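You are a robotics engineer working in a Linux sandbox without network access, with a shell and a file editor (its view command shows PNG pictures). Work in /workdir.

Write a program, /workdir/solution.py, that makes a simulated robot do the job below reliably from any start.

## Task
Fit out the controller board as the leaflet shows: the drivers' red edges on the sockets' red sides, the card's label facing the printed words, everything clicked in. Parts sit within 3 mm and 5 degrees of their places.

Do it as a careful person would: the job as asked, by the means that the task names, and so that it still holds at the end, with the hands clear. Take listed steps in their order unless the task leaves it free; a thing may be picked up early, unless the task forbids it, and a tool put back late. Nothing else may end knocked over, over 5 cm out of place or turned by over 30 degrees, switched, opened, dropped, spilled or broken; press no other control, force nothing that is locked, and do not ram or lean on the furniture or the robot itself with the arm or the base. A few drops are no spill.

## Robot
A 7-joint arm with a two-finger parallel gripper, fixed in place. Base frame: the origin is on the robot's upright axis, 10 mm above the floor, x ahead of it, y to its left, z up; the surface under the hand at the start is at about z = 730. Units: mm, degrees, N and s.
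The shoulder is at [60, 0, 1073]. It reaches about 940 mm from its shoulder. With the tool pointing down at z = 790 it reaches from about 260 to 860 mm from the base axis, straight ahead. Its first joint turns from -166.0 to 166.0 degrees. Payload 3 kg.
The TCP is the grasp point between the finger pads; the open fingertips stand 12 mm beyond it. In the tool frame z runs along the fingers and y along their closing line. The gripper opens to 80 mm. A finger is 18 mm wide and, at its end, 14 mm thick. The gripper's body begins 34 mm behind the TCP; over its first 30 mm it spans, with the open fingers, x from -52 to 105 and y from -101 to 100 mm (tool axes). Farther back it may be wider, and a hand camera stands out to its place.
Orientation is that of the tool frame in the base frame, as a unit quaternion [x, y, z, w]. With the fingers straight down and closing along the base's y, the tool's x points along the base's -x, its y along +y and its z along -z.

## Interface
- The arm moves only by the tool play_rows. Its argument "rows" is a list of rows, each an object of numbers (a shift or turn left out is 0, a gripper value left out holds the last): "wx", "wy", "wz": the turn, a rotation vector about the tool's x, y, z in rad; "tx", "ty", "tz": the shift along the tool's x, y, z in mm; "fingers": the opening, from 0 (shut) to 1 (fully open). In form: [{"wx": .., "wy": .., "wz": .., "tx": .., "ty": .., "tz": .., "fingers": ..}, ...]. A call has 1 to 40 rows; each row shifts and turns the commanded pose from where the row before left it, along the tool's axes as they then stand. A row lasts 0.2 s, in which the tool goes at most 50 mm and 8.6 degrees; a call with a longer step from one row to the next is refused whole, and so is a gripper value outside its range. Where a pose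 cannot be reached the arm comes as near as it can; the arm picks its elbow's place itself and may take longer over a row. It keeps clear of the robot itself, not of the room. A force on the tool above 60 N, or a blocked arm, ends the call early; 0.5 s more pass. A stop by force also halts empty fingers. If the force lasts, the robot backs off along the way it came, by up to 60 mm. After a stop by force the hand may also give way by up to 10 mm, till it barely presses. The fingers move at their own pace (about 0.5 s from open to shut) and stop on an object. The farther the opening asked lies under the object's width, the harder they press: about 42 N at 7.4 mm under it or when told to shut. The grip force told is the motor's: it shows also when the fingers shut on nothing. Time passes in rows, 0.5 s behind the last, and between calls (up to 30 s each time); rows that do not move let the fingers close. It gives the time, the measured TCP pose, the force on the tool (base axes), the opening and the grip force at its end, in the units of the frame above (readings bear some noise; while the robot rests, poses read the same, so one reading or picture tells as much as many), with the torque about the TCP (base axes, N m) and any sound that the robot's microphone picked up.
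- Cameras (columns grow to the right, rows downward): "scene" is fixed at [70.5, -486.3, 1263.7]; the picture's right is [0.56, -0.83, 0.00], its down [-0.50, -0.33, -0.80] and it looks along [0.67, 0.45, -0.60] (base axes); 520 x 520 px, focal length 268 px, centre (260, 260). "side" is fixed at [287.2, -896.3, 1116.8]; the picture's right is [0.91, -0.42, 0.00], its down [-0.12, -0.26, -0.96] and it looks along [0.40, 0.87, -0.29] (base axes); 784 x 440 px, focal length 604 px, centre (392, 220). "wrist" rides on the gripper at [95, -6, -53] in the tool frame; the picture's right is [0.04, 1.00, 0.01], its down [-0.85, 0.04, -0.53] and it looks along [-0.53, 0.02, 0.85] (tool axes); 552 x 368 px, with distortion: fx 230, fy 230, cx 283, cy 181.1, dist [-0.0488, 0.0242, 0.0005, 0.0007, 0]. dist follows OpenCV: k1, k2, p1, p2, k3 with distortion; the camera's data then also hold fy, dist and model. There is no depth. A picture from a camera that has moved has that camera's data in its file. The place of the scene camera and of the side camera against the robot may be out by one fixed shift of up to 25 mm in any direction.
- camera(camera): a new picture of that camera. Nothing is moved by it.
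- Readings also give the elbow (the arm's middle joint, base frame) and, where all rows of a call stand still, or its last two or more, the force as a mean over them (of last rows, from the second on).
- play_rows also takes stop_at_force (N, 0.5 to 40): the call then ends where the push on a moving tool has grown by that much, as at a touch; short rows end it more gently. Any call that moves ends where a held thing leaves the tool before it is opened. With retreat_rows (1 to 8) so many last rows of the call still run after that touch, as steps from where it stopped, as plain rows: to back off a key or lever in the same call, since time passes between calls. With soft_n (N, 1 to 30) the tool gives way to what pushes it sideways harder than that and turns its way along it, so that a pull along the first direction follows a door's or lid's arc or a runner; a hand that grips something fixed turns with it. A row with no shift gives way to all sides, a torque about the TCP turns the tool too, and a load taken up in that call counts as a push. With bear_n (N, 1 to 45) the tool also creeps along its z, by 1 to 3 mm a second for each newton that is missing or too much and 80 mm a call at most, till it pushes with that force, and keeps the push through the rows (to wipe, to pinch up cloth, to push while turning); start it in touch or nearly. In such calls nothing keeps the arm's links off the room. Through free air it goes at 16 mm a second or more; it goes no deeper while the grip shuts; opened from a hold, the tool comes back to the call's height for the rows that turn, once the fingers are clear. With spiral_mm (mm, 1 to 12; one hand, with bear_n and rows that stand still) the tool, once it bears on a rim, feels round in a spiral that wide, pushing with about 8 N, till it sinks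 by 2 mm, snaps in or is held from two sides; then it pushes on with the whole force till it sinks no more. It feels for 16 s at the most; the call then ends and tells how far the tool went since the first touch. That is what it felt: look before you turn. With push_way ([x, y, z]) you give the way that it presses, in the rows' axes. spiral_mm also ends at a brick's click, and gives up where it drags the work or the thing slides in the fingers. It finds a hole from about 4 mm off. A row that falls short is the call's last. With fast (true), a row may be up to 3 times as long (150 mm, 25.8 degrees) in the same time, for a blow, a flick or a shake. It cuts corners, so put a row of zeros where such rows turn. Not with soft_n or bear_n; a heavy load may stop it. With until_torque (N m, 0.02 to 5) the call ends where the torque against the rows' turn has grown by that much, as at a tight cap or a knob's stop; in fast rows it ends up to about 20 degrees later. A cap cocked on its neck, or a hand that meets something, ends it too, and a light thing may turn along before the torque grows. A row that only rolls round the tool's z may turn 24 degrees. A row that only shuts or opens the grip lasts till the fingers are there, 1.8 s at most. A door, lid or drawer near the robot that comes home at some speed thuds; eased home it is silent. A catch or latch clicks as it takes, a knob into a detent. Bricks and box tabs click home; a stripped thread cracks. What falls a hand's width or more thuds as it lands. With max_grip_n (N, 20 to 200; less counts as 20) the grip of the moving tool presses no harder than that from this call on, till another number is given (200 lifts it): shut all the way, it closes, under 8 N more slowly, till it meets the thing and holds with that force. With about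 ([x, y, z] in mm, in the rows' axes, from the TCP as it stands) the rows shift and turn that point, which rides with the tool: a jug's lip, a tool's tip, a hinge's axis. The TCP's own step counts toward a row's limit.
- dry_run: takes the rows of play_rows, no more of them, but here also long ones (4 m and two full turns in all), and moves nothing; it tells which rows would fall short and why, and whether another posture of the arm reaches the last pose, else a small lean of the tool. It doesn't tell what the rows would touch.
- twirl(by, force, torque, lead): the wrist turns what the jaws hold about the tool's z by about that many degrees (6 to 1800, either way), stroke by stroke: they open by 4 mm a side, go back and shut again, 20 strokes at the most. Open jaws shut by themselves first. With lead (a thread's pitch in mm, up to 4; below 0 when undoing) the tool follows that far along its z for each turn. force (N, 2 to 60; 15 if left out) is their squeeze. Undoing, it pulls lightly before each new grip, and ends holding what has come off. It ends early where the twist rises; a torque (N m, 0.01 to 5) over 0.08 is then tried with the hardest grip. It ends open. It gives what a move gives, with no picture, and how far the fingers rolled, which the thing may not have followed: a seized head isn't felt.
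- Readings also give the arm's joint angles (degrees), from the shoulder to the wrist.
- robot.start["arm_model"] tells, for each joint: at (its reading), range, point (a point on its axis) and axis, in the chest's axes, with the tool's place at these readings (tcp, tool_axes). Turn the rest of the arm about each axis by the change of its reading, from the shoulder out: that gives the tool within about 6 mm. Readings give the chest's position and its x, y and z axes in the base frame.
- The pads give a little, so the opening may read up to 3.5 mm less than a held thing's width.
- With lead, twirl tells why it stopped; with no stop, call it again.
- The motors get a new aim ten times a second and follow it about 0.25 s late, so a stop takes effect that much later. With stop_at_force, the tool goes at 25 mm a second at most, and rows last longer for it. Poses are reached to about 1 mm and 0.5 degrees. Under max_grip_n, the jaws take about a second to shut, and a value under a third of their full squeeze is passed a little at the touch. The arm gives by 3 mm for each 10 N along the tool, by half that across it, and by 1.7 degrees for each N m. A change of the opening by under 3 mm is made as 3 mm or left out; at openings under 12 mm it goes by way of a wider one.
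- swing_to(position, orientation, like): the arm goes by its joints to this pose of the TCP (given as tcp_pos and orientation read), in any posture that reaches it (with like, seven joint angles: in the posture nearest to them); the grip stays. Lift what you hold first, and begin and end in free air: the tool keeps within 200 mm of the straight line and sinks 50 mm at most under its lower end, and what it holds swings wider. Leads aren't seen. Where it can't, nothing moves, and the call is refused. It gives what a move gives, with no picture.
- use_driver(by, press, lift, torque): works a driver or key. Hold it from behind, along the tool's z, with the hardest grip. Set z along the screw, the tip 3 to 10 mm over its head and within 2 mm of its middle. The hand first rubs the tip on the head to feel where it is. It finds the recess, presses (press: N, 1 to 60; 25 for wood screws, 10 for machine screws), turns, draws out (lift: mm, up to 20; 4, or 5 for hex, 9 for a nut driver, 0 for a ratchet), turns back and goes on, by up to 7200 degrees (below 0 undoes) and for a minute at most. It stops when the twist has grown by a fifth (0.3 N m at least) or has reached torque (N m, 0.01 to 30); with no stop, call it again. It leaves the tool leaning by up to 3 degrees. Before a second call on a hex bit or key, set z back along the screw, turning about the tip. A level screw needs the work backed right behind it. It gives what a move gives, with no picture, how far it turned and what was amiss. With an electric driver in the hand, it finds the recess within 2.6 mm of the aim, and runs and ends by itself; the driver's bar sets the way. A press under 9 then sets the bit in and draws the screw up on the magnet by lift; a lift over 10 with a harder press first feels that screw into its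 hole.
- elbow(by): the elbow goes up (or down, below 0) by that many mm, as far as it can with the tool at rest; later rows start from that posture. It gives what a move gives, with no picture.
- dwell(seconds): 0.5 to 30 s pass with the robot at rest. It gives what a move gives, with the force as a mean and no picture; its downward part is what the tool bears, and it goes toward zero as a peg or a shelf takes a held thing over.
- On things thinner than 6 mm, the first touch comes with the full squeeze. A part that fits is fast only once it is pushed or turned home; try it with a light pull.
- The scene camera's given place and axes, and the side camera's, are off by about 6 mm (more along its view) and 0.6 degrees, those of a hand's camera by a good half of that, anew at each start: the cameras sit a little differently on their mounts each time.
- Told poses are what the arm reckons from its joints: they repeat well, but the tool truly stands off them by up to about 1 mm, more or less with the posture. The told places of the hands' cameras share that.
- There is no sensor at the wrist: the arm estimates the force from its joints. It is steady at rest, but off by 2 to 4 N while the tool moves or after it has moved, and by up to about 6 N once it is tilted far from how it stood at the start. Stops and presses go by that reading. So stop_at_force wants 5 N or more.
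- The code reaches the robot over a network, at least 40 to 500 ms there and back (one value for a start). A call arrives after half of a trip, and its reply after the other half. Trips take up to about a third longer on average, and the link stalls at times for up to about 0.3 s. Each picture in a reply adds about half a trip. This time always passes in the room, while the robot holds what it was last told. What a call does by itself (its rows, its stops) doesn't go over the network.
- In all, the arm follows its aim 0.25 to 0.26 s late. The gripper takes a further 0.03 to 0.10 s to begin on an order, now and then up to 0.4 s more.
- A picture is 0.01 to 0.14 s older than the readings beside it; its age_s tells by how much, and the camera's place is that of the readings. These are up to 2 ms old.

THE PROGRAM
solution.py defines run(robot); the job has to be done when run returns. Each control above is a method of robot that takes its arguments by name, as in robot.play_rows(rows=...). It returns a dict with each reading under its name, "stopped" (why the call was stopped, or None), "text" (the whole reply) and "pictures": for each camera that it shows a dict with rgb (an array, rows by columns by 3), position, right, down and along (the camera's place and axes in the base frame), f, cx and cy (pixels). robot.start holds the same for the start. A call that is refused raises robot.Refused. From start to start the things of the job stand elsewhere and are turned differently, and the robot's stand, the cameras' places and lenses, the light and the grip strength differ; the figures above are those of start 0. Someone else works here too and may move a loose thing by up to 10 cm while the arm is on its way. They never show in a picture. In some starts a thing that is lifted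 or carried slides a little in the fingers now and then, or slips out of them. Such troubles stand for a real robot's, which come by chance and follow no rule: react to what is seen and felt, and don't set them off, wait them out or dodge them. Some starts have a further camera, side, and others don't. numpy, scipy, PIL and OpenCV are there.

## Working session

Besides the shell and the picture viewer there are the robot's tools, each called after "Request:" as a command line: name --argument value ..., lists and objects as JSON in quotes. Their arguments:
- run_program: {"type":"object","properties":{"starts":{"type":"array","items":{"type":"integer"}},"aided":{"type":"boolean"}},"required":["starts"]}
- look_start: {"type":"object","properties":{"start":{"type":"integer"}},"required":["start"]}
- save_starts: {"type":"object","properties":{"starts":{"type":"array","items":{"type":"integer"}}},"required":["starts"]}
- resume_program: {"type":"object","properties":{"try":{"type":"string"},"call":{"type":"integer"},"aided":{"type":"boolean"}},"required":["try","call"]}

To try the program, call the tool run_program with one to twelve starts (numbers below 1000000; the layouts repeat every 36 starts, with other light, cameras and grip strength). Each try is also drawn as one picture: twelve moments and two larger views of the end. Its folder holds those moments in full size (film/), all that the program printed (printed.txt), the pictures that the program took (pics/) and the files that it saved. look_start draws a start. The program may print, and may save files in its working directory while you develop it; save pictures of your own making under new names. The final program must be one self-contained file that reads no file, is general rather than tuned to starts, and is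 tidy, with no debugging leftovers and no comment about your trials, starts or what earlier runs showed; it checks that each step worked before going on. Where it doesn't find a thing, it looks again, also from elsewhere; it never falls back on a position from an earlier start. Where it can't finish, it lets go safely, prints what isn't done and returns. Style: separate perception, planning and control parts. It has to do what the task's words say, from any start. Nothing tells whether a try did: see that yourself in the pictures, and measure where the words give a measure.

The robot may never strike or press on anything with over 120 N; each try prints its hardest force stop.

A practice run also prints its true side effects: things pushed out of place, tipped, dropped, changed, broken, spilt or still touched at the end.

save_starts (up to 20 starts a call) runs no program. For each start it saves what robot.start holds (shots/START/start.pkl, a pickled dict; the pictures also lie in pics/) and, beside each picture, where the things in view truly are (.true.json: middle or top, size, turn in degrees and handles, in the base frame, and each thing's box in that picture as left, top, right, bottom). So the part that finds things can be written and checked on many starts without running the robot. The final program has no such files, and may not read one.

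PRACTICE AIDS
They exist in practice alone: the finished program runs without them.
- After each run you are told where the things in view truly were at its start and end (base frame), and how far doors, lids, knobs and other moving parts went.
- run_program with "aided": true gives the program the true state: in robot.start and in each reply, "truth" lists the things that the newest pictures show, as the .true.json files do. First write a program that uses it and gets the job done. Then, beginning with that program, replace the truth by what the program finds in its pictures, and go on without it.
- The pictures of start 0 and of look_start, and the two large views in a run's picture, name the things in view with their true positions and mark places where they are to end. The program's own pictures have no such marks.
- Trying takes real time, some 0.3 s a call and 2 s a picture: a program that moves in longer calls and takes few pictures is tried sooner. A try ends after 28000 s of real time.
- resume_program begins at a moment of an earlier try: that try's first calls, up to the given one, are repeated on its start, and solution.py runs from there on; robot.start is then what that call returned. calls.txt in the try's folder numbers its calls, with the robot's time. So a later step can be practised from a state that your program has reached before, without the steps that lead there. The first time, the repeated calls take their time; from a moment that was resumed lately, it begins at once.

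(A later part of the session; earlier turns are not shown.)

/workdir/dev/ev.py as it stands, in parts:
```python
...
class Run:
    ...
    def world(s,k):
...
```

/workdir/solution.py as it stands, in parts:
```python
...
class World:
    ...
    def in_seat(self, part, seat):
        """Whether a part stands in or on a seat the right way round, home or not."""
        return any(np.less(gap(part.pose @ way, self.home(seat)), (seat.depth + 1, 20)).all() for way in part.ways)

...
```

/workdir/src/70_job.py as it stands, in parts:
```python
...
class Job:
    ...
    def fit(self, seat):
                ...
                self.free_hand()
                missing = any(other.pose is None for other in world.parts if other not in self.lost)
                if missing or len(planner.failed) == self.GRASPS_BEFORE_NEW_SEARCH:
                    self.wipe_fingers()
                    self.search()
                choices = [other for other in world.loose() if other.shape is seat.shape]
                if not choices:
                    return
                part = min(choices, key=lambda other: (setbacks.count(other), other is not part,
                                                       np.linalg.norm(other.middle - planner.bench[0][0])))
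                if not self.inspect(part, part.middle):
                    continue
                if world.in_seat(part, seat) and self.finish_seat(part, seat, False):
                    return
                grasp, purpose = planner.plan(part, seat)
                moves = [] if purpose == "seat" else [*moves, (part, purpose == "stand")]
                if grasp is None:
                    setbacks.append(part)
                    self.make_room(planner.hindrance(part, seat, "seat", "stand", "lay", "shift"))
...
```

```bash
cd /workdir && cat src/35_world.py && cat dev/hooks.py
```

```text
def find_leaflet(views, kit, table):
    """The pose of the leaflet behind the kit: where its eight pictures show as dark patches."""
    cell = 7
    sheet = floor_grid((210, 120), cell) + [0, 130, 0]
    template = np.float32(np.any([(np.abs(sheet[..., :2] - (x, y)) < (w / 2, h / 2)).all(-1)
                                  for x, y, w, h in LEAFLET_PICTURES], 0))
    template -= template.mean()
    strip = floor_grid((650, 120), cell) + [0, 130, 0]
    inks = []
    for view in views:
        grey = view.rgb.mean(-1) + 5
        paper = cv2.morphologyEx(grey, cv2.MORPH_CLOSE, np.ones((61, 61), np.uint8))
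        inks.append(np.float32((np.clip(1 - grey / paper, 0, 0.3) - 0.12) * view.clear))
    best = (-np.inf, None)
    for y, yaw in itertools.product(range(125, 330, 5), range(-21, 22, 2)):
        foot = kit @ shift(100, y, table - kit[2, 3]) @ turn(EZ, yaw)
        points = apply(foot @ turn(EX, LEAFLET_SLOPE), strip)
        likeness = cv2.matchTemplate(sum(view.sample(view.project(points), ink) for view, ink in zip(views, inks)),
                                     template, cv2.TM_CCORR)[0]
        if likeness.max() > best[0]:
            best = (likeness.max(), foot @ shift(cell * (likeness.argmax() - len(likeness) // 2), 0, 0))
    return best[1]


def best_views(views, point, count):
    """Near views of a point from different sides."""
    left, chosen = [view for view in views if view.sees(point + 12 * sphere_points(8)).mean() > 0.7], []

    def worth(view):
        apart = min([35] + [angle(view.eye - point, other.eye - point) for other in chosen])
        return apart / np.linalg.norm(view.eye - point) ** 2

    while left and len(chosen) < count:
        chosen.append(max(left, key=worth))
        left.remove(chosen[-1])
    return chosen


class World:
    """What is known of the things on the table."""

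    def __init__(self, views, kit, scale):
        self.scale, self.table = scale, kit[2, 3] - 9 * scale
        self.palette = Palette(views, kit, scale)
        self.kit = Thing(Shape(draw_kit(), scale, 2.5), kit)
        self.board = Thing(Shape(draw_controller(), scale, 2.0), kit)
        self.leaflet, self.heaps = Thing(Shape(draw_leaflet(), 1.0, 50), find_leaflet(views[:2], kit, self.table)), None
        self.parts, self.seats = list_kit(scale)
        for seat in self.seats[:len(DRIVER_SOCKETS)]:
            seat.home = seat.home @ turn(EZ, 90 + 90 * red_side(views, self, seat))

    def known(self, *but):
        things = (self.kit, self.board, self.leaflet, self.heaps, *self.parts)
        return [thing for thing in things if thing and thing.pose is not None and thing not in but]

    def loose(self, *but):
        return [part for part in self.parts if part.pose is not None and not part.seated and part not in but]

    def levels(self, part):
        """Heights at which a part's foot may rest: on the table, on the wood, in or on its holder."""
        return [self.table + self.scale * z for z in (0, 9, *{"fan": [18.7], "fuse": [10.5]}.get(part.kind, []))]

    def stands(self, kind):
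        """Poses of a part in the kit's holders for its kind."""
        places = {"fuse": FUSE_STANDS, "card": [CARD_STAND]}.get(kind, [])
        return [self.kit.pose @ shift(self.scale * np.array(at)) for at in places]

    def home(self, seat):
        return self.board.pose @ seat.home

    def slots(self, part):
        """Poses of a part in the holders and the free seats that take it."""
        homes = [self.home(seat) for seat in self.seats if seat.shape is part.shape and not seat.part]
        return self.stands(part.kind) + homes

    def in_seat(self, part, seat):
        """Whether a part stands in or on a seat the right way round, home or not."""
        return any(np.less(gap(part.pose @ way, self.home(seat)), (seat.depth + 1, 20)).all() for way in part.ways)

    def beyond(self, thing, point):
        """How far a point lies outside the ground plan of the kit or the controller; below 0 it lies inside."""
        local, (low, high) = apply(inverse(thing.pose), point), thing.shape.boxes[0]
        return np.maximum(low - local, local - high)[:2].max()

    def move_kit(self, T):
        """Slide the kit over the table to the place and heading of T, with the parts on it."""
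        T = shift(*T[:2, 3], self.kit.pose[2, 3]) @ turn(EZ, heading(T[:3, 0]))
        for part in self.parts:
            if part.pose is not None and self.beyond(self.kit, part.middle) < 0:
                part.pose = T @ inverse(self.kit.pose) @ part.pose
        self.kit.pose = self.board.pose = T

    def follow(self, views, point):
        """Follow a slide of the kit, with all that lies on it, by its edges round a point. Tells whether they show."""
        parts = [(part.pose, part.shape.boxes) for part in self.parts if part.pose is not None]
        near, far = (self.board, self.kit) if self.beyond(self.board, point) < 10 else (self.kit, self.board)
        for leeway in (8, 24):
            slide, score = find_slide(views, (near, far), point, leeway, parts)
            T, share = fit_edges(views, near.shape, slide @ near.pose, (2.5, 1.5), (1, 1, 0.01, 0.001, 0.001, 0.3),
                                 others=[(slide @ far.pose, far.shape.boxes), *parts])
            if score > 0.06 and share > 0.35:
                self.move_kit(T)
                return True
        return False


class Survey:
    """Where, seen from many views, colours show that nothing known accounts for."""
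    GRID = 4

    def __init__(self, views, world, colours, around=None, half=(600, 330)):
        self.views, self.world = views, world
        middle = 0 if around is None else apply(inverse(world.kit.pose), around) * [1, 1, 0]
        self.floor = floor_grid(half, self.GRID) + middle
        self.points = apply(world.kit.pose, self.floor + np.arange(-6, 37, 6)[:, None, None, None] * EZ)
        self.layers, self.pixels, self.weights = [], [], []
        for view in views:
            evidence = Evidence(view, world, world.known(), (view.eye[2] - world.table) / view.focal[0])
            layers = {colour: np.maximum(evidence.of(colour), 0) ** 2 for colour in colours}
            layers[None] = evidence.strange()
            self.layers.append({key: cv2.GaussianBlur(np.uint8(255 * layer), (0, 0), 2)[::2, ::2].copy()
                                for key, layer in layers.items()})
            shown = evidence.open[::2, ::2]
            pixels = [np.ravel_multi_index(np.array(view.pixel(view.project(level))) // 2, shown.shape)
                      for level in self.points]
            nearness = np.float16([1e4 / ((level - view.eye) ** 2).sum(-1) for level in self.points])
            self.pixels.append(np.array(pixels, np.min_scalar_type(shown.size)))
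            self.weights.append(nearness * shown.flat[self.pixels[-1]])

    def votes(self, colour):
        votes, total = np.float32(0), np.float32(0.05)
        for layers, pixels, weight in zip(self.layers, self.pixels, map(np.float32, self.weights)):
            votes, total = votes + weight * layers[colour].ravel()[pixels], total + weight
        return votes / (255 * total)

    def strike_out(self, thing):
        for view, layers in zip(self.views, self.layers) if thing.pose is not None else ():
            mask = view.cover(thing.pose, thing.shape.boxes, 7)[::2, ::2]
            for layer in layers.values():
                layer[mask] = 0

    def places(self, part, count):
        """The points where a part's colour shows most."""
        votes = self.votes(part.colour)
        flat = votes.max(0)
        labels, _ = ndimage.label(flat > 0.3)
        too_large = (np.bincount(labels.ravel())[labels] > 16 * (part.shape.radius / self.GRID) ** 2) & (labels > 0)
        flat = flat * ~ndimage.binary_dilation(too_large, iterations=2)
        flat = ndimage.gaussian_filter(flat, 11 if part.kind == "fan" else 0.7)
        peaks = map(tuple, np.argwhere((flat == ndimage.maximum_filter(flat, 7)) & (flat > 0.015)))
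        points = (self.points[3 if part.kind == "fan" else votes[:, row, column].argmax(), row, column]
                  for row, column in sorted(peaks, key=lambda at: -flat[at]))
        return list(itertools.islice((point for point in points if len(best_views(self.views, point, 2)) > 1), count))

    def sight(self, part, count):
        """The best fit of a part at the places where its colour shows most, or None."""
        sightings = []
        for point in self.places(part, count):
            sightings.append(Finder(best_views(self.views, point, 4), self.world, part, point).search())
            if sightings[-1].merit > LEAST_MERIT[part.kind] + 0.2:
                break
        return max(sightings, key=lambda sighting: sighting.merit, default=None)

    def heaps(self):
        """Large unknown things, such as a cloth, as steps that rise toward their middle."""
        labels, _ = ndimage.label(ndimage.binary_opening(self.votes(None)[0] > 0.6, iterations=2))
        large = ndimage.binary_fill_holes((labels > 0) & (np.bincount(labels.ravel())[labels] * self.GRID ** 2 > 2500))
        inside, blocks = ndimage.distance_transform_edt(ndimage.binary_dilation(large, iterations=2)) * self.GRID, []
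        for (depth, height), row in itertools.product(((0, 30), (14, 60), (30, 90)), range(0, len(inside), 3)):
            for (run,) in ndimage.find_objects(ndimage.label(inside[row] > depth)[0]):
                low, high = self.floor[row, run.start], self.floor[row, run.stop - 1]
                blocks.append((None, np.array([low - [2, 6, 9], high + [2, 6, height - 9]])))
        return Thing(Shape((blocks, []), 1.0), self.world.kit.pose) if blocks else Thing(None)


SEARCH_ORDER = ("teal", "blue", "orange", "navy", "red", "yellow")
LEAST_MERIT = {"driver": 0.95, "fuse": 1.05, "card": 0.9, "plug": 1.2, "fan": 1.0}


def red_side(views, world, seat):
    """-1 or 1: the side of a driver's socket, along the controller's x, that is red."""
    def redness(side):
        strip = world.scale * np.array([(side * 3, y, -2.5) for y in (-6, 0, 6)])
        points = apply(world.board.pose, seat.home[:3, 3] + strip)
        colours = np.vstack([view.rgb[view.pixel(view.project(points[view.sees(points)]))] for view in views])
        return hues(colours)[:, 0].mean()

    return max((-1, 1), key=redness)


def colour_misses(views, world, part):
    """Whether the views show bare floor where a part is thought to be."""
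    views = [view for view in views
             if view.sees(part.middle + 15 * sphere_points(8)).all() and np.linalg.norm(view.eye - part.middle) < 300]
    if not views:
        return False
    score, area = PoseScore(views, world, world.known(part), part.shape, part.middle).at(part.pose)
    return score < -0.3 * area


def board_came_along(before, after, world, part, hold):
    """Whether the controller has moved with the hand between two views while a part was held."""
    points = apply(world.board.pose, world.scale * (floor_grid((86, 46), 1) + 9.4 * EZ))
    free = before.clear & ~before.cover(before.tool @ hold, part.shape.boxes, 3)
    shown = free[before.pixel(before.project(points))] & free[after.pixel(after.project(points))]
    misfit_still, misfit_moved = (
        np.abs(after.sample(after.project(now)) - before.sample(before.project(points)))[shown].sum()
        for now in (points, apply(after.tool @ inverse(before.tool), points)))
    return misfit_still > 0.7 * misfit_moved


# ---------------- development hooks
import pickle,time,traceback
np.set_printoptions(precision=1,suppress=True,linewidth=200)
_LOG=open('log.txt','w'); _D=dict(views=[],events=[]); _J=[None]; _T=[0.0]; _TRUTH={}; _N=[0]; _print=print; _SHORT=[]
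def log(*a): _print(f'[{_N[0]} {_T[0]:.0f}s]',*a,file=_LOG,flush=True)
def print(*a): log('PRINT',*a); _SHORT.append(' '.join(map(str,a))[:140])
def _tilt(T): return np.degrees(np.arctan2(-T[2,0],-T[2,2]))
def _loc(p): return apply(inverse(_J[0].world.kit.pose),p)
def _name(p): return p.kind+('' if p.kind in('driver','card','fan') else p.colour[0] if p.kind=='fuse' else '4' if p.shape.radius>17 else '2')
def _true(part,T):
    m=apply(T,part.shape.middle); L=[t for t in _TRUTH.get('now',[]) if {'fan':'bracket'}.get(part.kind,part.kind) in t['name']]
    if not L: return ''
    t=min(L,key=lambda t:np.linalg.norm(m-t['centre'])); return f"TRUE off {m-t['centre']} tilt {t.get('tilt')}"
def _state():
    w=_J[0].world
    return dict(kit=w.kit.pose,board=w.board.pose,leaflet=w.leaflet.pose,heaps=w.heaps and w.heaps.shape and (w.heaps.shape.boxes,w.heaps.pose),parts=[(p.pose,p.resting,p.seated) for p in w.parts],seats=[s.part and w.parts.index(s.part) for s in w.seats])
def _wrap(cls,name):
    old=getattr(cls,name) if cls else globals()[name]
    def deco(f):
        new=lambda *a,**k:f(old,*a,**k)
        setattr(cls,name,new) if cls else globals().__setitem__(name,new)
    return deco
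class _R:
    def __init__(s,r): s.r=r; s.start=r.start; s.Refused=r.Refused
    def __getattr__(s,n):
        def call(**k):
            o=getattr(s.r,n)(**k); _N[0]+=1
            if n=='camera':
                if o.get('truth') is not None: _TRUTH['now']=o['truth']
                _TRUTH['pic']=o['pictures']['wrist']
            else:
                _T[0]=o['t']; ex=[l[:120] for l in o['text'].split('\n') if l.startswith(('heard','stopped')) or 'reach' in l or 'leant' in l or 'slid' in l or 'left' in l]
                if ex: log('   ',n,ex,'F',o['wrist_force'],'w',o['width'],'q',np.int32(o['joint angles']))
            if _N[0]>1500 or sum('again' in x for x in _SHORT)>9: raise _Abort()
            return o
        return call
@_wrap(Arm,'look')
def _(old,s):
    v=old(s); v.i=len(_D['views']); p=dict(_TRUTH['pic']); p['rgb']=cv2.imencode('.png',p['rgb'])[1]
    _D['views'].append(dict(picture=p,tool=s.tool,width=s.width,truth=_TRUTH.get('now'),call=_N[0])); return v
def _sig(f,S,what):
    log(' ',what,_name(f.part),'ev',len(_D['events']),'v',[v.i for v in f.views],'at',_loc(apply(S.pose,f.shape.middle)),'tilt %.0f m %.2f c %.2f p %.2f e %.2f'%(angle(S.pose[:3,2],EZ),S.merit,S.colour,S.pattern,S.edges),'rest' if S.resting else 'free',_true(f.part,S.pose))
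    _D['events'].append(dict(what=what,part=f.world.parts.index(f.part),views=[v.i for v in f.views],point=f.point,pose=S.pose,merit=S.merit,state=_state()))
@_wrap(Finder,'search')
def _(old,f): S=old(f); _sig(f,S,'search'); return S
@_wrap(Finder,'refine')
def _(old,f,T,r,area=None,**k):
    S=old(f,T,r,area,**k)
    if area is None: _sig(f,S,'refine'); log('     off',(inverse(T)@S.pose)[:3,3],'%.1f'%gap(T,S.pose)[1])
    return S
def _flip(views,world,part,hold):
    if len(part.ways)>1: return ''
    v=views[-1]; T=v.tool@hold; s=PoseScore([v],world,world.known(part),part.shape,apply(T,part.shape.middle)); a=s.at(T)[1]
    return 'flip %.2f %.2f'%((s.at(T)[0]-s.at(T@HALF_TURN)[0])/a,s.pattern(T)-s.pattern(T@HALF_TURN))
@_wrap(None,'find_hold')
def _(old,views,world,part,hold):
    S=old(views,world,part,hold)
    log('  hold',_name(part),'ev',len(_D['events']),'v',[v.i for v in views],'SLID' if S is not hold else '',(S-hold)[:3,3],_true(part,views[-1].tool@hold),_flip(views,world,part,S))
    _D['events'].append(dict(what='hold',part=world.parts.index(part),views=[v.i for v in views],hold=hold,pose=S,state=_state())); return S
@_wrap(World,'follow')
def _(old,w,views,point):
    T=w.kit.pose; r=old(w,views,point); D=w.kit.pose@inverse(T); log('  follow',[v.i for v in views],r,(apply(D,point)-point)[:2],'%.2f'%heading(D[:3,0])); return r
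@_wrap(None,'find_slide')
def _(old,views,things,point,leeway,*a):
    r=old(views,things,point,leeway,*a)
    if leeway<4: log('   board score %.3f'%r[1])
    return r
class _Abort(BaseException): pass
@_wrap(Planner,'plan')
def _(old,p,part,seat,*a,**k):
    t=time.time(); g,why=old(p,part,seat,*a,**k)
    log('  plan',_name(part),'ev',len(_D['events']),why,g and 'tilt %.0f yaw %.0f m %.2f bite %.2f w %.1f open %.1f'%(_tilt(g.tool),hand_yaw(g.tool),g.merit,g.bite,g.width,g.opening),'%.1fs'%(time.time()-t))
    _D['events'].append(dict(what='plan',part=p.world.parts.index(part),seat=seat and p.world.seats.index(seat),state=_state())); return g,why
@_wrap(Arm,'lower')
def _(old,a,goal,step,force):
    r=old(a,goal,step,force)
    if step<2 or a.stopped: log('    lower %.1f'%r,'xy',(a.tool-goal)[:2,3],'tilt %.0f'%_tilt(goal),'F',a.force)
    return r
@_wrap(Arm,'creep')
def _(old,a,goal):
    r=old(a,goal); log('    creep %.1f'%r,'xy',(a.tool-goal)[:2,3],'tilt %.0f'%_tilt(goal),'F',a.force); return r
@_wrap(Arm,'press')
def _(old,a,rest,force,lowest):
    r=old(a,rest,force,lowest); log('    press',force,a.clicked,'h %.1f'%(a.tool[2,3]-lowest-{5:2,48:3}.get(force,2.5)),'F',a.force-rest); return r
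@_wrap(Arm,'grip')
def _(old,a,w,**k): old(a,w,**k); w or log('    grip',a.width)
@_wrap(Job,'go')
def _(old,j,leg,o):
    r=old(j,leg,o); q=j.arm.joints; fz=j.kinematics.forearm(q)[:,2].min()-j.world.table
    _D.setdefault('legs',[]).append((len(leg.poses),q,leg.joints,fz,_N[0]))
    if not r or fz<25: log('    LEG',len(leg.poses),r,np.int32(q),np.int32(leg.joints),'fore %.0f'%fz)
    return r
@_wrap(Arm,'swing')
def _(old,a,*x):
    r=old(a,*x); r or log('    REFUSED swing'); return r
@_wrap(Job,'fit')
def _(old,j,seat): log('FIT',seat.name); return old(j,seat)
@_wrap(Job,'search')
def _(old,j,*a): log('SEARCH',[_name(p) for p in j.world.parts if p.pose is None]); a or _SHORT.append('search'); return old(j,*a)
@_wrap(Job,'__init__')
def _(old,j,r): _J[0]=j; old(j,r)
@_wrap(None,'run')
def _(old,robot):
    t=time.time(); c=time.process_time()
    try: old(_R(robot))
    except _Abort: _SHORT.append('ABORT')
    except Exception: log(traceback.format_exc()); _SHORT.append(traceback.format_exc()[-400:])
    j=_J[0]; w=j.world
    _D.update(mount=j.arm.mount,start={k:v for k,v in robot.start.items() if k!='pictures'},scale=w and w.scale,table=w and w.table,palette=w and vars(w.palette))
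    pickle.dump(_D,open('data.pkl','wb'))
    _print(' | '.join(_SHORT).replace('; trying again.','').replace('; the commanded pose is now the measured one','').replace('the ','')[-400:],f'[sim {_T[0]:.0f}s real {time.time()-t:.0f}s cpu {time.process_time()-c:.0f}s calls {_N[0]} pics {len(_D["views"])} rss {__import__("resource").getrusage(0).ru_maxrss//1024}]')
```

```bash
cd /workdir && cat src/50_plan.py
```

```text
BODY = box_points([box((40, 200), (-45, -34)), box((62, 204), (-100, -45)), box((24, 60), (-75, -47), -40),
                   box((56, 30), (-80, -58), 48), box((20, 36), (-80, -50), 86), box((7, 36), (-85, -58), 99.5),
                   box((7, 36), (-90, -66), 106.5)], 7)
WRIST = np.array([(58 * np.cos(a), 58 * np.sin(a), z) for a in np.arange(0, 6.2, 0.35) for z in range(-260, -100, 25)])
HAND_OUTLINE = np.vstack([BODY[::3], WRIST, box_points([box((18, 110), (-34, 12))], 18)])


class Terrain:
    """The height of everything known, on a 1 mm grid in the kit's frame."""
    HALF = np.array([720, 540])

    def __init__(self, world, *but):
        self.frame = inverse(world.kit.pose)
        self.heights = np.full(2 * self.HALF[::-1] + 1, world.table - world.kit.pose[2, 3], np.float32)
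        blocks = np.vstack([apply(self.frame @ thing.pose, corners(thing.shape.boxes)) for thing in world.known(*but)])
        for block in sorted(blocks, key=lambda points: points[:, 2].max()):
            outline = cv2.convexHull(np.int32(np.rint(4 * (block[:, :2] + self.HALF))))
            cv2.fillConvexPoly(self.heights, outline, float(block[:, 2].max()), shift=2)
        self.widened = {0: self.heights}

    def sink(self, poses, points, margin):
        """For each pose, how far it must rise to get the points above everything within the margin."""
        if margin not in self.widened:
            brush = cv2.getStructuringElement(cv2.MORPH_ELLIPSE, (2 * margin + 1,) * 2)
            self.widened[margin] = cv2.dilate(self.heights, brush)
        T = np.float32(self.frame @ poses)
        q = T[..., :3, :3] @ np.float32(points).T + T[..., :3, 3:]
        x, y = (np.clip(q[..., k, :] + (half + 0.5), 0, 2 * half).astype(np.int32)
                for k, half in enumerate(self.HALF.tolist()))
        return (self.widened[margin][y, x] - q[..., 2, :]).max(-1)

    def flight(self, poses, load):
        """For each pose, how far it must rise to pass well over everything, also over parts not yet seen."""
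        points = np.vstack([HAND_OUTLINE, load])
        T = self.frame @ poses
        lowest = (T[..., 2, :3] @ points.T).min(-1) + T[..., 2, 3]
        return np.maximum(self.sink(poses, points, 22) + 10, 42 - lowest)


@functools.lru_cache(maxsize=64)
def pad_points(width, opening, margin):
    """The room that the fingers sweep between two openings."""
    shut, wide = finger_boxes(min(width + 2 * margin + 1.5, opening)), finger_boxes(opening)
    swept = np.stack([np.minimum(shut[:, 0], wide[:, 0]), np.maximum(shut[:, 1], wide[:, 1])], 1)
    points = box_points(swept, 2.5 + margin / 2)
    return points[box_distance(points + 0.5 * EZ, swept) > -0.1]


def grip_choices(part, scale):
    """Where the pads may close on a part: the axis, the block and a penalty."""
    boxes, whole = part.shape.boxes, np.array([part.shape.corners.min(0), part.shape.corners.max(0)])
    if part.kind == "driver":
        board, sink = scale * box((15.2, 20.3), (-2.5, 1.6)), scale * box((9, 14), (3, 14.5))
        return [(1, board, 0), (0, board, 0), (1, sink, 0.2), (0, sink, 0.2),
                (2, scale * box((9, 14), (-8.5, 14.5)), 0.55)]
    if part.kind == "fuse":
        body = scale * box((19, 4.6), (3, 12.3))
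        return [(0, body, 0), (1, body, 0), (2, whole, 0.4)]
    if part.kind == "card":
        top = scale * box((24, 2.1), (16, 32))
        return [(0, top, 0.05), (1, top, 0), (2, whole, 0.1)]
    return [(0, boxes[0], 0), (1, boxes[0], 0)] + ([(2, whole, 0.3)] if part.kind == "plug" else [])


def seating_hold(part, scale):
    """The part's pose in the tool frame while it is pushed home, and its width between the pads."""
    height, width = {"driver": (1.6 * scale + 13.6, 14), "fuse": (14, 5), "card": (20.5 * scale + 12, 2.1),
                     "plug": (15, 12.6), "fan": (13.8, 40)}[part.kind]
    return inverse(hand((0, 0, height), 180)), width * scale


def tilt_for(hold, face):
    """The hand's tilt that brings a face of the held part down, and by how much that face then still leans."""
    x, y, z = hold[:3, :3] @ face
    return np.degrees(np.arctan2(x, z)), np.degrees(np.arcsin(min(abs(y), 1)))


NO_LOAD = np.zeros((0, 3))
Grasp = collections.namedtuple("Grasp", "merit tool opening width hold bite skew", defaults=[0])
Place = collections.namedtuple("Place", "tool entry")
Leg = collections.namedtuple("Leg", "poses joints")  # without poses, a swing to the joint angles


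class Router:
    """Works out ways for the hand and its load over a terrain."""

    def __init__(self, kinematics, terrain, load):
        self.kinematics, self.terrain, self.load = kinematics, terrain, load

    def rise(self, poses):
        return np.maximum(self.terrain.flight(poses, self.load), 0)

    def lines(self, A, B, hub):
        """Chains of poses from A to B, straight or by way of a hub; the lowest first."""
        found = []
        drawn_in = [pose((turn(EZ, heading(hub) - heading(T[:3, 3])) @ T)[:3, :3], hub) for T in (A, B)]
        for vias in ([], drawn_in, [hand(hub, hand_yaw(T)) for T in drawn_in]):
            stops = [A, *vias, B]
            poses = np.array([A] + [T for pair in zip(stops, stops[1:]) for T in between(*pair, 35)])
            heights = poses[:, 2, 3] + self.rise(poses)
            poses[:, 2, 3] = np.minimum(np.maximum.accumulate(heights), np.maximum.accumulate(heights[::-1])[::-1])
            if self.kinematics.stretch(poses).max() < 0.995:
                found.append((heights.max() + 60 * len(vias), [A, poses[0], *poses, poses[-1], B]))
        return [stops for _, stops in sorted(found, key=lambda line: line[0])]

    def clear(self, joints):
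        return joints is not None and self.terrain.sink(np.eye(4), self.kinematics.forearm(joints), 5) < 12

    def swings(self, start, end):
        """The legs by the joints from one posture to another, or None if hand or forearm would not stay clear."""
        if start is None or end is None:
            return None
        postures = np.linspace(start, end, 16)
        poses = np.array([self.kinematics.forward(joints)[0] for joints in postures])
        if self.rise(poses).max() > 4 or not all(map(self.clear, postures)):
            return None
        return [Leg([], joints) for joints in np.linspace(start, end, 2 + int(np.abs(end - start).max() / 50))[1:]]

    def righting(self, joints, T):
        """The legs that set a drifted posture right at or above a pose, or None."""
        for lift in (0, 30, 80) if self.rise(T) < 1 else ():
            drifted, fresh = self.kinematics.follow(joints, raised(T, lift)), self.kinematics.posture(raised(T, lift))
            if drifted is None or fresh is None or np.abs(fresh - drifted).max() < 18:
                break
            swings = self.swings(drifted, fresh)
            if swings:
                return [Leg([raised(T, lift)], drifted), *swings]
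        return None

    def by_rows(self, joints, stops, delay):
        """The legs along a chain of poses to the last but one, short where the wrist is nearly straight. Or None."""
        kinematics, legs, poses = self.kinematics, [], []
        for row, T in enumerate(T for pair in zip(stops, stops[1:-1]) for T in between(*pair)):
            joints = kinematics.follow(joints, T)
            if not self.clear(joints):
                return None
            poses.append(T)
            strained = abs(joints[2]) > 38 or joints[5] < 10 or kinematics.room(joints) < 14
            righting = self.righting(joints, T) if strained and row >= delay else None
            if righting:
                legs += [Leg(poses + righting[0].poses, righting[0].joints), *righting[1:]]
                joints, poses = righting[-1].joints, [T]
            elif joints[5] < 20 and len(poses) > 4:
                legs, poses = [*legs, Leg(poses, joints)], [T]
        lower = kinematics.follow(joints, raised(stops[-1], -25))
        return [*legs, Leg(poses, joints)] if self.clear(lower) and kinematics.room(lower) > 6 else None

    def by_joints(self, joints, A, B, lift_a, lift_b):
        """The legs of a way up from A and by the joints to above B, or None."""
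        over_a, over_b = raised(A, self.rise(A) + lift_a), raised(B, self.rise(B) + lift_b)
        start = self.kinematics.follow(joints, over_a) if gap(A, over_a)[0] > 1 else joints
        swings = self.swings(start, self.kinematics.posture(over_b))
        end = self.kinematics.follow(swings[-1].joints, B) if swings else None
        return [Leg([over_a], start), *swings, Leg([over_b, raised(B, self.rise(B))], end)] if self.clear(end) else None


class Planner:
    """Chooses views, grasps, places and routes that keep the hand clear and in reach."""
    SETTLES = {"driver": 15, "plug": 3, "fuse": 3, "card": 3, "fan": 12}
    TILTS = (-56, -52, -48, -42, -33, -24, -16, -8, 0, 8, 16, 26, 33, 37)

    def __init__(self, kinematics, world):
        self.kinematics, self.world = kinematics, world
        self.bench, self.failed = self.list_bench(), []

    def failures(self, tools):
        """For each tool pose, how many grasps like it have failed since the last one that worked."""
        count = np.zeros(tools.shape[:-2])
        for T in self.failed:
            alike = np.abs((tools * T)[..., :3, :3].sum(-2)).min(-1) > np.cos(np.radians(12))
            count += alike & (np.linalg.norm((tools - T)[..., :3, 3], axis=-1) < 20)
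        return count

    def reaches(self, T, terrain=None):
        """Whether the arm reaches a pose with its forearm clear of the table, or of all the terrain."""
        joints = self.kinematics.posture(T)
        if joints is None:
            return False
        forearm = self.kinematics.forearm(joints)
        return terrain.sink(np.eye(4), forearm, 5) < 0 if terrain else forearm[:, 2].min() > self.world.table

    def list_bench(self):
        """Spots on the table before the kit, each with a yaw at which the hand can tip both ways; the easiest first."""
        kit, places = self.world.kit.pose, []
        for x, y, side in itertools.product(range(-280, 281, 40), (-160, -200), (90, -90, 60, -60, 120, -120)):
            spot = apply(kit, (x, y, self.world.table - kit[2, 3]))
            yaw = heading(kit[:3, 1]) + side
            if all(self.reaches(hand(spot + 15 * EZ, yaw, tilt)) for tilt in (-55, 38)):
                strain = (max(520 - np.hypot(*spot[:2]), 0) / 35 + abs(abs(wrap(yaw - heading(spot))) - 90) / 30
                          + abs(x) / 300 + (side < 0) + (y > -200) / 2 + (abs(side) != 90))
                places.append((strain, spot, yaw))
        return [place[1:] for place in sorted(places, key=lambda place: place[0])]

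    def route(self, joints, A, B, load=NO_LOAD, delay=0):
        """The legs of a way from A up and over everything to above B, or None. The posture stays for delay rows."""
        router = Router(self.kinematics, Terrain(self.world), load)
        hub = apply(self.world.kit.pose, (0, -90, 70))
        by_rows = (router.by_rows(joints, stops, delay) for stops in router.lines(A, B, hub))
        lifts = sorted(itertools.product((0, 40, 90, 150), repeat=2), key=sum)
        by_joints = (router.by_joints(joints, A, B, *pair) for pair in lifts)
        return next(filter(None, itertools.chain(by_rows, by_joints)), None)

    def viewpoints(self, point, yaw, size=0.0, load=NO_LOAD):
        """Pairs of tool poses that show a point from aslant and outside the hand's shadow, those near a yaw first."""
        terrain, options, distance = Terrain(self.world), [], np.hypot(*point[:2])
        leans = (0, 12, 24) if distance > 800 else (0, -12, -24, -36) if distance < 380 else (0,)
        for change, lean in itertools.product(range(-165, 181, 15), leans):
            middle = shift(point) @ turn(np.cross(point, EZ), lean) @ hand((55 + size) * EZ, yaw + change)
            poses = np.array([middle @ shift(size - 62, side, 0) for side in (-48, 48)])
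            poses = raised(poses, max(terrain.flight(poses, load).max(), 0))
            stretch = self.kinematics.stretch(poses)
            strain = 1500 * max(stretch.max() - 0.96, 0) + 500 * max(0.47 - stretch.min(), 0)
            options.append((poses[0, 2, 3] + 0.35 * abs(change) + 2 * abs(lean) + strain, poses))
        for _, poses in sorted(options, key=lambda option: option[0]):
            if all(self.reaches(T, terrain) and self.reaches(raised(T, 25)) for T in poses):
                yield list(poses)

    def overlook(self, eye, bracket, yaw):
        """A tool pose with the camera at or near a point, looking down, or None."""
        terrain, front = Terrain(self.world), heading(self.world.kit.pose[:3, 1])
        yaws = sorted((front, front + 180), key=lambda option: abs(hand_yaw(hand(eye, option)) - yaw))
        yaws.append(heading(eye) + 175)
        for nearer, option in itertools.product((0, 40, 80, 120), yaws):
            T = eye_at(eye - nearer * unit(eye * [1, 1, 0]), option, -20, bracket)
            if terrain.flight(T, NO_LOAD) < 0 and self.reaches(raised(T, 15), terrain):
                return T
        return None

    def grasps(self, part, terrain, skew=0):
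        """All ways to take a part as it lies, the best first. With a skew, the closing fingers turn it by that much."""
        found, cloud = [], box_points(part.shape.boxes, max(2, part.shape.radius / 12))
        for axis, block, penalty in grip_choices(part, self.world.scale):
            way, centre, width = part.pose[:3, axis], apply(part.pose, block.mean(0)), block[1, axis] - block[0, axis]
            lean = 90 - angle(way, EZ)
            if abs(lean) > 42:
                continue
            roll, across = np.clip(lean, -14, 14) * (abs(lean) > 6), unit(np.cross(way, EZ))
            penalty += 0.012 * abs(lean - roll) + 0.008 * abs(roll) + 0.04 * np.sqrt(abs(skew))
            frame = shift(centre) @ turn(EZ, skew)
            gripped = frame @ turn(across, roll - lean) @ shift(-centre) @ part.pose
            hands = [hand((0, 0, 0), heading(way) + side, tilt) @ shift(0, 0, -5)
                     for side in (90, -90) for tilt in self.TILTS]
            tools = np.vstack([frame @ shift(slide * across) @ turn(across, roll) @ hands
                               for slide in range(-10, 11, 2)])
            faces, _, cell = list(face_grid(block, 0.9, False))[2 * axis]
            wider = cloud[np.abs(cloud[:, axis] - block[:, axis].mean()) > width / 2 + 0.8]
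            enclosed = apply(part.pose, corners(block) if part.kind == "fan" else cloud)
            span = 2 * np.abs((enclosed - centre) @ gripped[:3, axis]).max()
            body = np.maximum(terrain.sink(tools, np.vstack([BODY, WRIST]), 5) + 1.5, 0)
            for margin, play, cramped in ((4, 13, 0), (2, 9, 0.1), (0, 5, 0.3)):
                lifted = tools.copy()
                pads = terrain.sink(tools, pad_points(width, span + play, margin), margin) + 0.6
                lifted[:, 2, 3] += np.maximum(body, pads)
                into = np.linalg.inv(lifted) @ gripped
                bite = np.clip(pad_depth(into, faces) / 2.5, 0, 1).sum(1) / min(len(faces), 45 / cell)
                bite *= (pad_depth(into, wider) < -0.7).all(1) & (self.kinematics.stretch(lifted) < 0.985)
                off = np.linalg.norm((into @ np.r_[block.mean(0), 1])[:, :3] - 5 * EZ, axis=1)
                merit = (np.sqrt(np.minimum(bite, 1)) - 0.02 * off - 0.25 * (1 + lifted[:, 2, 2])
                         - penalty - cramped - 0.25 * self.failures(lifted))
                found += [Grasp(merit[i], lifted[i], span + play, width, into[i], bite[i], skew)
                          for i in np.flatnonzero(bite > 0.005)]
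        return sorted(found, key=lambda grasp: -grasp.merit)

    def seating_grasp(self, part, at, seat, terrain):
        """The grasp from which an upright part goes straight into its seat, or None."""
        hold, width = seating_hold(part, self.world.scale)
        if angle(at[:3, 2], EZ) > 14:
            return None
        for (margin, play), hand_way, part_way in itertools.product(((2, 11), (0, 6)), BOTH_WAYS, part.ways):
            tool = at @ part_way @ inverse(hold @ hand_way)
            if (self.fits(tool, width, width + play, margin, terrain) < 0 and self.failures(tool) < 3
                    and self.reaches(tool, terrain) and self.reaches(raised(tool, 70))
                    and self.reaches(self.world.home(seat) @ inverse(hold @ hand_way))):
                return Grasp(1, tool, width + play, width, hold @ hand_way, 1)
        return None

    def may_seat(self, part, grasp):
        """Whether a part still sits in the fingers well enough to be pushed home."""
        now, planned = inverse(grasp.hold), inverse(seating_hold(part, self.world.scale)[0])
        return gap(now, planned)[0] < 4.5 and angle(now[:3, 2], planned[:3, 2]) < 7

    @staticmethod
    def fits(tool, width, opening, margin, terrain):
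        """How far the hand must rise from a pose to have room to open; below 0 it has."""
        return max(terrain.sink(tool, pad_points(width, opening, margin), margin) + 0.3,
                   terrain.sink(tool, np.vstack([BODY, WRIST]), 5) + 1.2)

    def on_bench(self, part, grasp, tilt, aligned, drop, terrain, places):
        """The places on the bench at which the hand can let a part go with a tilt, dropping it by drop at most."""
        for spot, yaw in places:
            tool = hand((0, 0, 0), 0, tilt)
            tool = turn(EZ, yaw - aligned * heading((tool @ grasp.hold)[:3, 2])) @ tool
            held = apply(tool @ grasp.hold, part.shape.corners)
            tool = shift(*(spot - held.mean(0))[:2], spot[2] - held[:, 2].min() + 0.3) @ tool
            lift = max(self.fits(tool, grasp.width, grasp.width + 14, 2, terrain), 0)
            tipped = np.array([hand(spot + 18 * EZ, yaw, lean) for lean in (-52, 34)])
            room = part.kind == "fan" or terrain.sink(tipped, BODY, 5).max() < 0
            if (lift <= drop and room and terrain.sink(tool @ grasp.hold, part.shape.skin.points, 22) < 0
                    and self.reaches(tool, terrain)):
                yield Place(raised(tool, lift), 0)

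    def stand_place(self, part, grasp, seat, terrain):
        """Where the held part can be left upright, ready for its seating grasp, or None."""
        upright, lean = tilt_for(grasp.hold, -EZ)
        settles = self.SETTLES[part.kind]
        if lean > settles or not -62 - settles < upright < 46 + settles:
            return None
        if part.kind in ("fuse", "card"):
            free = [stand for stand in self.world.stands(part.kind)
                    if terrain.sink(raised(stand, 11), part.shape.skin.points, 0) < 0]
            tools = [stand @ way @ inverse(grasp.hold) for stand in free for way in BOTH_WAYS]
            lifts = [max(self.fits(tool, grasp.width, grasp.width + 10, 2, terrain), 0.5) for tool in tools]
            entry = self.world.scale * (6.4 if part.kind == "fuse" else 9.8)
            places = (Place(raised(tool, lift), entry - lift) for tool, lift in zip(tools, lifts)
                      if lift < 2 and self.reaches(tool, terrain) and self.reaches(raised(tool, 60)))
        else:
            tilts = [upright - np.sign(upright) * min(left, abs(upright)) for left in np.linspace(0, settles, 4)]
            drops = [max(floor_gap(part, grasp, tilt), 0.5) + 0.1 for tilt in tilts]
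            places = self.on_bench(part, grasp, tilts[np.argmin(drops)], False, min(*drops, 3), terrain, self.bench)
        return next((place for place in places if self.seating_grasp(part, stood(place, grasp), seat, terrain)), None)

    def lay_place(self, part, grasp, terrain, sideways, places):
        """Where the held part can be laid on the bench; sideways, it lies ready to be stood up. Or None."""
        faces = [face for face in part.shape.rests if abs(face[2]) < 0.35 or not sideways]
        tilt, lean = min((tilt_for(grasp.hold, face) for face in faces), key=lambda found: abs(found[0]) + 3 * found[1])
        left = abs(tilt - np.clip(tilt, -50, 33))
        if sideways and max(left, lean) > 20:
            return None
        aligned = abs((hand((0, 0, 0), 0, tilt) @ grasp.hold)[2, 2]) < 0.6
        drop = 3 if sideways else 12
        return next(self.on_bench(part, grasp, np.clip(tilt, -50, 33), aligned, drop, terrain, places), None)

    def plan(self, part, seat, *ignored):
        """The next grasp that brings a part nearer to its seat, and what it is for: seat, stand, lay or shift."""
        terrain = Terrain(self.world, part, *ignored)
        grasp = self.seating_grasp(part, part.pose, seat, terrain) if seat else None
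        if grasp:
            return grasp, "seat"
        plans = []
        for skew in (0, 15, -15, 30, -30, 45, -45):
            plans += itertools.islice(self.uses(part, seat, terrain, skew), 1)
            if any(purpose == "stand" or grasp.merit > -0.1 for grasp, purpose in plans):
                break
        return max(plans, key=lambda plan: plan[0].merit, default=(None, None))

    def uses(self, part, seat, terrain, skew):
        """Grasps in reach after which the part can be put down, each with its purpose; the most useful first."""
        grasps = self.grasps(part, terrain, skew)
        for purpose in ("clear",) if not seat else ("shift",) if skew else ("stand", "lay", "shift"):
            fit = [grasp for grasp in grasps if purpose != "stand" or self.may_stand(part, grasp)]
            if purpose == "lay":
                fit = [grasp for grasp in fit if grasp.merit > grasps[0].merit - 0.3 and part.kind != "fan"]
            for grasp in fit[:150]:
                if (self.reaches(grasp.tool, terrain) and self.reaches(raised(grasp.tool, 60))
                        and self.place(part, grasp, seat, purpose, terrain)):
                    yield grasp, purpose

    def may_stand(self, part, grasp):
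        """Whether a grasp is sure enough to stand the part up, and the hand can tip that far."""
        upright, lean = tilt_for(grasp.hold, -EZ)
        settles = self.SETTLES[part.kind]
        if lean > settles or not (abs(upright) < 30 or part.resting and grasp.opening > grasp.width + 8):
            return False
        if part.kind in ("fuse", "card"):
            return -56 < upright < 44 and (part.kind == "card" or grasp.bite > 0.05)
        tilt = upright - np.sign(upright) * min(settles, abs(upright))
        return floor_gap(part, grasp, tilt) < 0.5 and grasp.bite > 0.3

    def place(self, part, grasp, seat, purpose, terrain):
        if purpose == "stand":
            return self.stand_place(part, grasp, seat, terrain)
        places = self.bench
        if purpose == "clear":
            places = sorted(places, key=lambda place: -np.linalg.norm(place[0] - self.bench[0][0]))
        return self.lay_place(part, grasp, terrain, purpose == "lay", places)

    def hindrance(self, part, seat, *purposes):
        """A loose part that has to go before a grasp for one of the purposes can be had, or None."""
        def works(ignored):
            return self.plan(part, seat, *ignored)[1] in purposes

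        in_the_way = sorted(self.world.loose(part),
                            key=lambda other: (other.kind != "card", -np.linalg.norm(other.middle - part.middle)))
        if not works(in_the_way):
            return None
        for other in list(in_the_way):
            if works(set(in_the_way) - {other}):
                in_the_way.remove(other)
        return next((other for other in reversed(in_the_way) if self.plan(other, None)[0]), None)

    def shun(self, point):
        """Put the bench's places near a point last."""
        self.bench.sort(key=lambda place: np.linalg.norm(place[0] - point) < 70)

    def bare_spot(self):
        """A tool pose with the fingertips on a free part of the bench, or None."""
        terrain = Terrain(self.world)
        tools = (hand(spot + 12 * EZ, yaw) for spot, yaw in self.bench)
        return next((tool for tool in tools if terrain.sink(tool, HAND_OUTLINE, 22) < 1), None)


def pad_depth(into, points):
    """How far inside the pads' outline points lie, for many poses in the tool frame."""
    q = into[:, :3, :3] @ points.T + into[:, :3, 3:]
    return np.minimum(9 - np.abs(q[:, 0]), 8 - np.abs(q[:, 2] - 4))


def floor_gap(part, grasp, tilt):
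    """How far above a level floor a held part still is when the tilted hand is as low as it may go."""
    up = np.array([-np.sin(np.radians(tilt)), 0, -np.cos(np.radians(tilt))])
    lowest = min((BODY @ up).min() - 1.2, (corners(box((18, 0), (-4, 12))) @ up).min() - 0.3)
    return (apply(grasp.hold, part.shape.corners) @ up).min() - lowest


def from_floor(part, grasp):
    """Whether a part is so flat that the fingertips had better touch the floor beside it."""
    heights = apply(part.pose, part.shape.corners)[:, 2]
    tips, body = (apply(grasp.tool, points)[..., 2].min() for points in (corners(finger_boxes(grasp.opening)), BODY))
    return np.ptp(heights) < 7 and tips < heights.min() + 1.2 and body > tips + 3


def stood(place, grasp):
    """The pose of a part once it has settled upright."""
    T = place.tool @ grasp.hold
    return shift(T[:3, 3]) @ lay(-EZ, T)
```

```bash
cd /workdir && cat src/60_arm.py; cat runs/049_start4067/printed.txt | head -50; echo ----; cat runs/050_start4067/printed.txt | head -50
```

```text
# ======================================================================================
# Control: the arm
# ======================================================================================

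class Trouble(Exception):
    """A step did not go as planned."""


class Arm:
    """Plays rows and keeps track of the pose that the arm is aiming at."""

    def __init__(self, robot):
        self.robot = robot
        self.mount, self.clicked, self.knocks = np.eye(4), False, 0
        self.note(robot.start)
        self.aim = self.tool

    def note(self, reply):
        self.tool = pose(Rotation.from_quat(reply["orientation"]).as_matrix(), reply["tcp_pos"])
        self.force, self.joints = np.array(reply["wrist_force"]), np.array(reply["joint angles"])
        self.width, self.stopped, self.text = reply["width"], reply.get("stopped"), reply.get("text", "")
        for line in self.text.splitlines():
            for sound in re.findall("snap|click|pop", line) if line.startswith("heard") else ():
                self.clicked = sound != "pop"

    def play(self, poses, opening=None, **options):
        """Go through the poses, a row each. Tells whether the arm got through them unstopped."""
        steps = [inverse(A) @ B for A, B in zip([self.aim, *poses], poses)]
        rows = [dict(zip(("tx", "ty", "tz", "wx", "wy", "wz"), map(float, (*D[:3, 3], *rotvec(D))))) for D in steps]
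        if opening is not None:
            rows[0]["fingers"] = float(np.clip(opening / 80, 0, 1))
        for first in range(0, len(rows), 40):
            self.note(self.robot.play_rows(rows=rows[first:first + 40], **options))
            self.aim = poses[first:first + 40][-1]
            if self.stopped or "out of reach" in self.text and np.greater(gap(self.aim, self.tool), 2).any():
                self.aim = self.tool
                if "left the tool" in self.text:
                    raise Trouble("the part slipped out")
                return False
        return True

    def through(self, *goals, step=40.0):
        poses = [self.aim]
        for goal in goals:
            poses += between(poses[-1], goal, step)
        return poses[1:]

    def move(self, *goals, step=40.0, opening=None):
        """Move through free air; the measured pose then corrects the belief about the aim."""
        if not self.play(self.through(*goals, step=step), opening):
            self.knocks += "passed its limit" in self.text
            if self.knocks > 2:
                raise RuntimeError("the arm keeps running into something")
            raise Trouble(self.stopped or "a pose was out of reach")
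        off = inverse(self.aim) @ self.tool
        distance, degrees = gap(self.aim, self.tool)
        self.aim = self.aim @ twist((0.5 if distance < 2 and degrees < 1 else 1) * np.r_[off[:3, 3], rotvec(off)])

    def swing(self, goal, joints):
        """Go by the joints to a pose, in a given posture. If that is refused, rise a little instead."""
        try:
            self.note(self.robot.swing_to(position=goal[:3, 3].tolist(), like=joints.tolist(),
                                          orientation=Rotation.from_matrix(goal[:3, :3]).as_quat().tolist()))
        except self.robot.Refused:
            self.back_off()
            return False
        self.aim = self.tool if self.stopped else goal
        if self.stopped:
            raise Trouble(self.stopped)
        return True

    def settle(self, goal):
        """Go to a pose close by and work off what is left of the error."""
        for _ in range(3):
            self.move(goal, step=10)
            if gap(self.tool, goal)[0] < 0.3:
                break

    def above(self, goal):
        return self.tool[2, 3] - goal[2, 3]

    def lower(self, goal, step, force):
        """Go to a pose, or till something is touched. Gives how far above the pose the tool then is."""
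        self.play(self.through(goal, step=step), stop_at_force=force)
        return self.above(goal)

    def creep(self, goal):
        """Go the last bit down to a pose without leaning on what is met. Gives how far above it the tool then is."""
        for T in self.through(goal, step=3.1):
            if not self.play(self.through(T, step=1.1)) or self.above(T) > 1.3:
                self.ease()
                break
        return self.above(goal)

    def press(self, rest, force, lowest):
        """Press down, giving way sideways, up to a force or a lowest height. After a click, a light push ends it."""
        for _ in range(30):
            push = self.force - rest
            if push[2] > (min(force, 15) if self.clicked else force) or self.tool[2, 3] < lowest:
                break
            give = np.clip(0.012 * push[2], 0.03, 0.13) * push[:2]
            if not self.play(self.through(shift(*give, -1.8) @ self.aim, step=0.6)):
                break

    def touch(self, goal):
        """Go down toward a pose till the tool bears lightly on something. Gives how far above the pose it then is."""
        rest = self.force
        self.lower(goal, 0.9, 6)
        self.press(rest, 5, goal[2, 3] - 1)
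        return self.above(goal)

    def ease(self):
        """Stop pressing."""
        self.play(self.through(self.tool, step=6))

    def back_off(self):
        with contextlib.suppress(Trouble):
            self.move(raised(self.aim, 20), step=10)

    def grip(self, opening, **options):
        self.play([self.aim], opening, **options)

    def look(self):
        return View(self.robot.camera(camera="wrist")["pictures"]["wrist"], self.tool, self.width, self.mount)
ped out | search | driver 3: there is no way to look at a place | driver 3: there is no way to look at a place | driver 3: there is no way to look at a place | driver 3: there is no way to look at a place | driver 3: there is no way to look at a place | driver 3: there is no way to look at a place | driver 3: there is no way to look at a place | driver 3: there is no way to look at a place | ABORT [sim 650s real 543s cpu 90s calls 404 pics 84 rss 380]
----
iver 1: part met something above its seat | driver 1: part slipped out | driver 1: part met something above its seat | driver 1: part met something above its seat | driver 1: part met something above its seat | driver 1: part met something above its seat | driver 1: part met something above its seat | driver 1: part met something above its seat | driver 1: part met something above its seat | ABORT [sim 1207s real 559s cpu 74s calls 389 pics 77 rss 227]
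```

```bash
cd /workdir && python3 - <<'E'
p='src/70_job.py'; s=open(p).read()
old='''                part = min(choices, key=lambda other: (setbacks.count(other), other is not part,
                                                       np.linalg.norm(other.middle - planner.bench[0][0])))
'''
new='''                choices.sort(key=lambda other: (other is not part, np.linalg.norm(other.middle - planner.bench[0][0])))
                part = min(choices, key=lambda other: (setbacks.count(other), not world.in_seat(other, seat)))
'''
assert old in s
open(p,'w').write(s.replace(old,new))
E
cat src/*.py | awk 'length>120' ; cat src/*.py dev/hooks.py > solution.py; python3 -c "import ast;ast.parse(open('solution.py').read())"; tail -12 runs/049_start4067/calls.txt | cut -c1-150
```

```text
393 633.1 s play_rows
394 633.2 s camera
395 635.9 s play_rows
396 635.9 s camera
397 641.7 s play_rows
398 642.9 s play_rows
399 644.0 s play_rows
400 645.2 s play_rows
401 646.3 s play_rows
402 647.5 s play_rows
403 648.6 s play_rows
404 649.8 s play_rows
```

Request:
resume_program --try "049_start4067" --call 396 --aided true

```text
start 4067: the program ran to its end; ended at 1992 s after 916 calls; force stops 1, the hardest at 68 N; side effects: none; picture: runs/051_start4067/film.png
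truly, at the start (base frame, mm): stepper driver middle [560.0, -132.0, 758.0], turned -106.0 degrees; stepper driver middle [510.0, -69.0, 758.0], turned -6.0 degrees; stepper driver middle [621.0, -21.0, 758.0], turned -36.0 degrees; stepper driver middle [711.0, -140.0, 754.0], turned -166.0 degrees; stepper driver middle [529.0, -439.0, 758.0], turned -152.0 degrees; red fuse middle [635.0, -514.0, 754.0], turned 92.0 degrees; yellow fuse middle [528.0, -507.0, 754.0], turned 167.0 degrees; memory card middle [496.0, -525.0, 767.0], turned 89.0 degrees; two-way terminal plug middle [709.0, -190.0, 750.0], turned 44.0 degrees; four-way terminal plug middle [586.0, -515.0, 758.0], turned 35.0 degrees; fan bracket middle [650.0, -104.0, 768.0], turned -96.0 degrees; yellow towel middle [683.0, 203.0, 768.0], its own corners [[724.0, 299.0, 752.0], [615.0, 230.0, 744.0], [644.0, 85.0, 746.0], [737.0, 245.0, 759.0]], 20% lying open
truly, at the end (base frame, mm): stepper driver middle [581.0, -261.0, 774.0], turned -96.0 degrees; stepper driver middle [579.0, -283.0, 774.0], turned -96.0 degrees; stepper driver middle [574.0, -328.0, 774.0], turned -96.0 degrees; stepper driver middle [577.0, -305.0, 774.0], turned -97.0 degrees; stepper driver middle [583.0, -239.0, 774.0], turned -96.0 degrees; red fuse middle [538.0, -216.0, 772.0], turned -96.0 degrees; yellow fuse middle [534.0, -245.0, 772.0], turned -96.0 degrees; memory card middle [531.0, -278.0, 775.0], turned -96.0 degrees; two-way terminal plug middle [528.0, -308.0, 772.0], turned -96.0 degrees; four-way terminal plug middle [525.0, -339.0, 772.0], turned -96.0 degrees; fan bracket middle [579.0, -283.0, 795.0], turned 84.0 degrees; controller board middle [557.0, -281.0, 774.0], turned -96.0 degrees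; controller kit board middle [578.0, -283.0, 752.0], turned -96.0 degrees; controller leaflet middle [826.0, -400.0, 876.0], turned -100.0 degrees
red fuse: part slipped out | yellow fuse: part slipped out | All parts are clicked in. [sim 1992s real 1386s cpu 147s calls 916 pics 147 rss 387]
```

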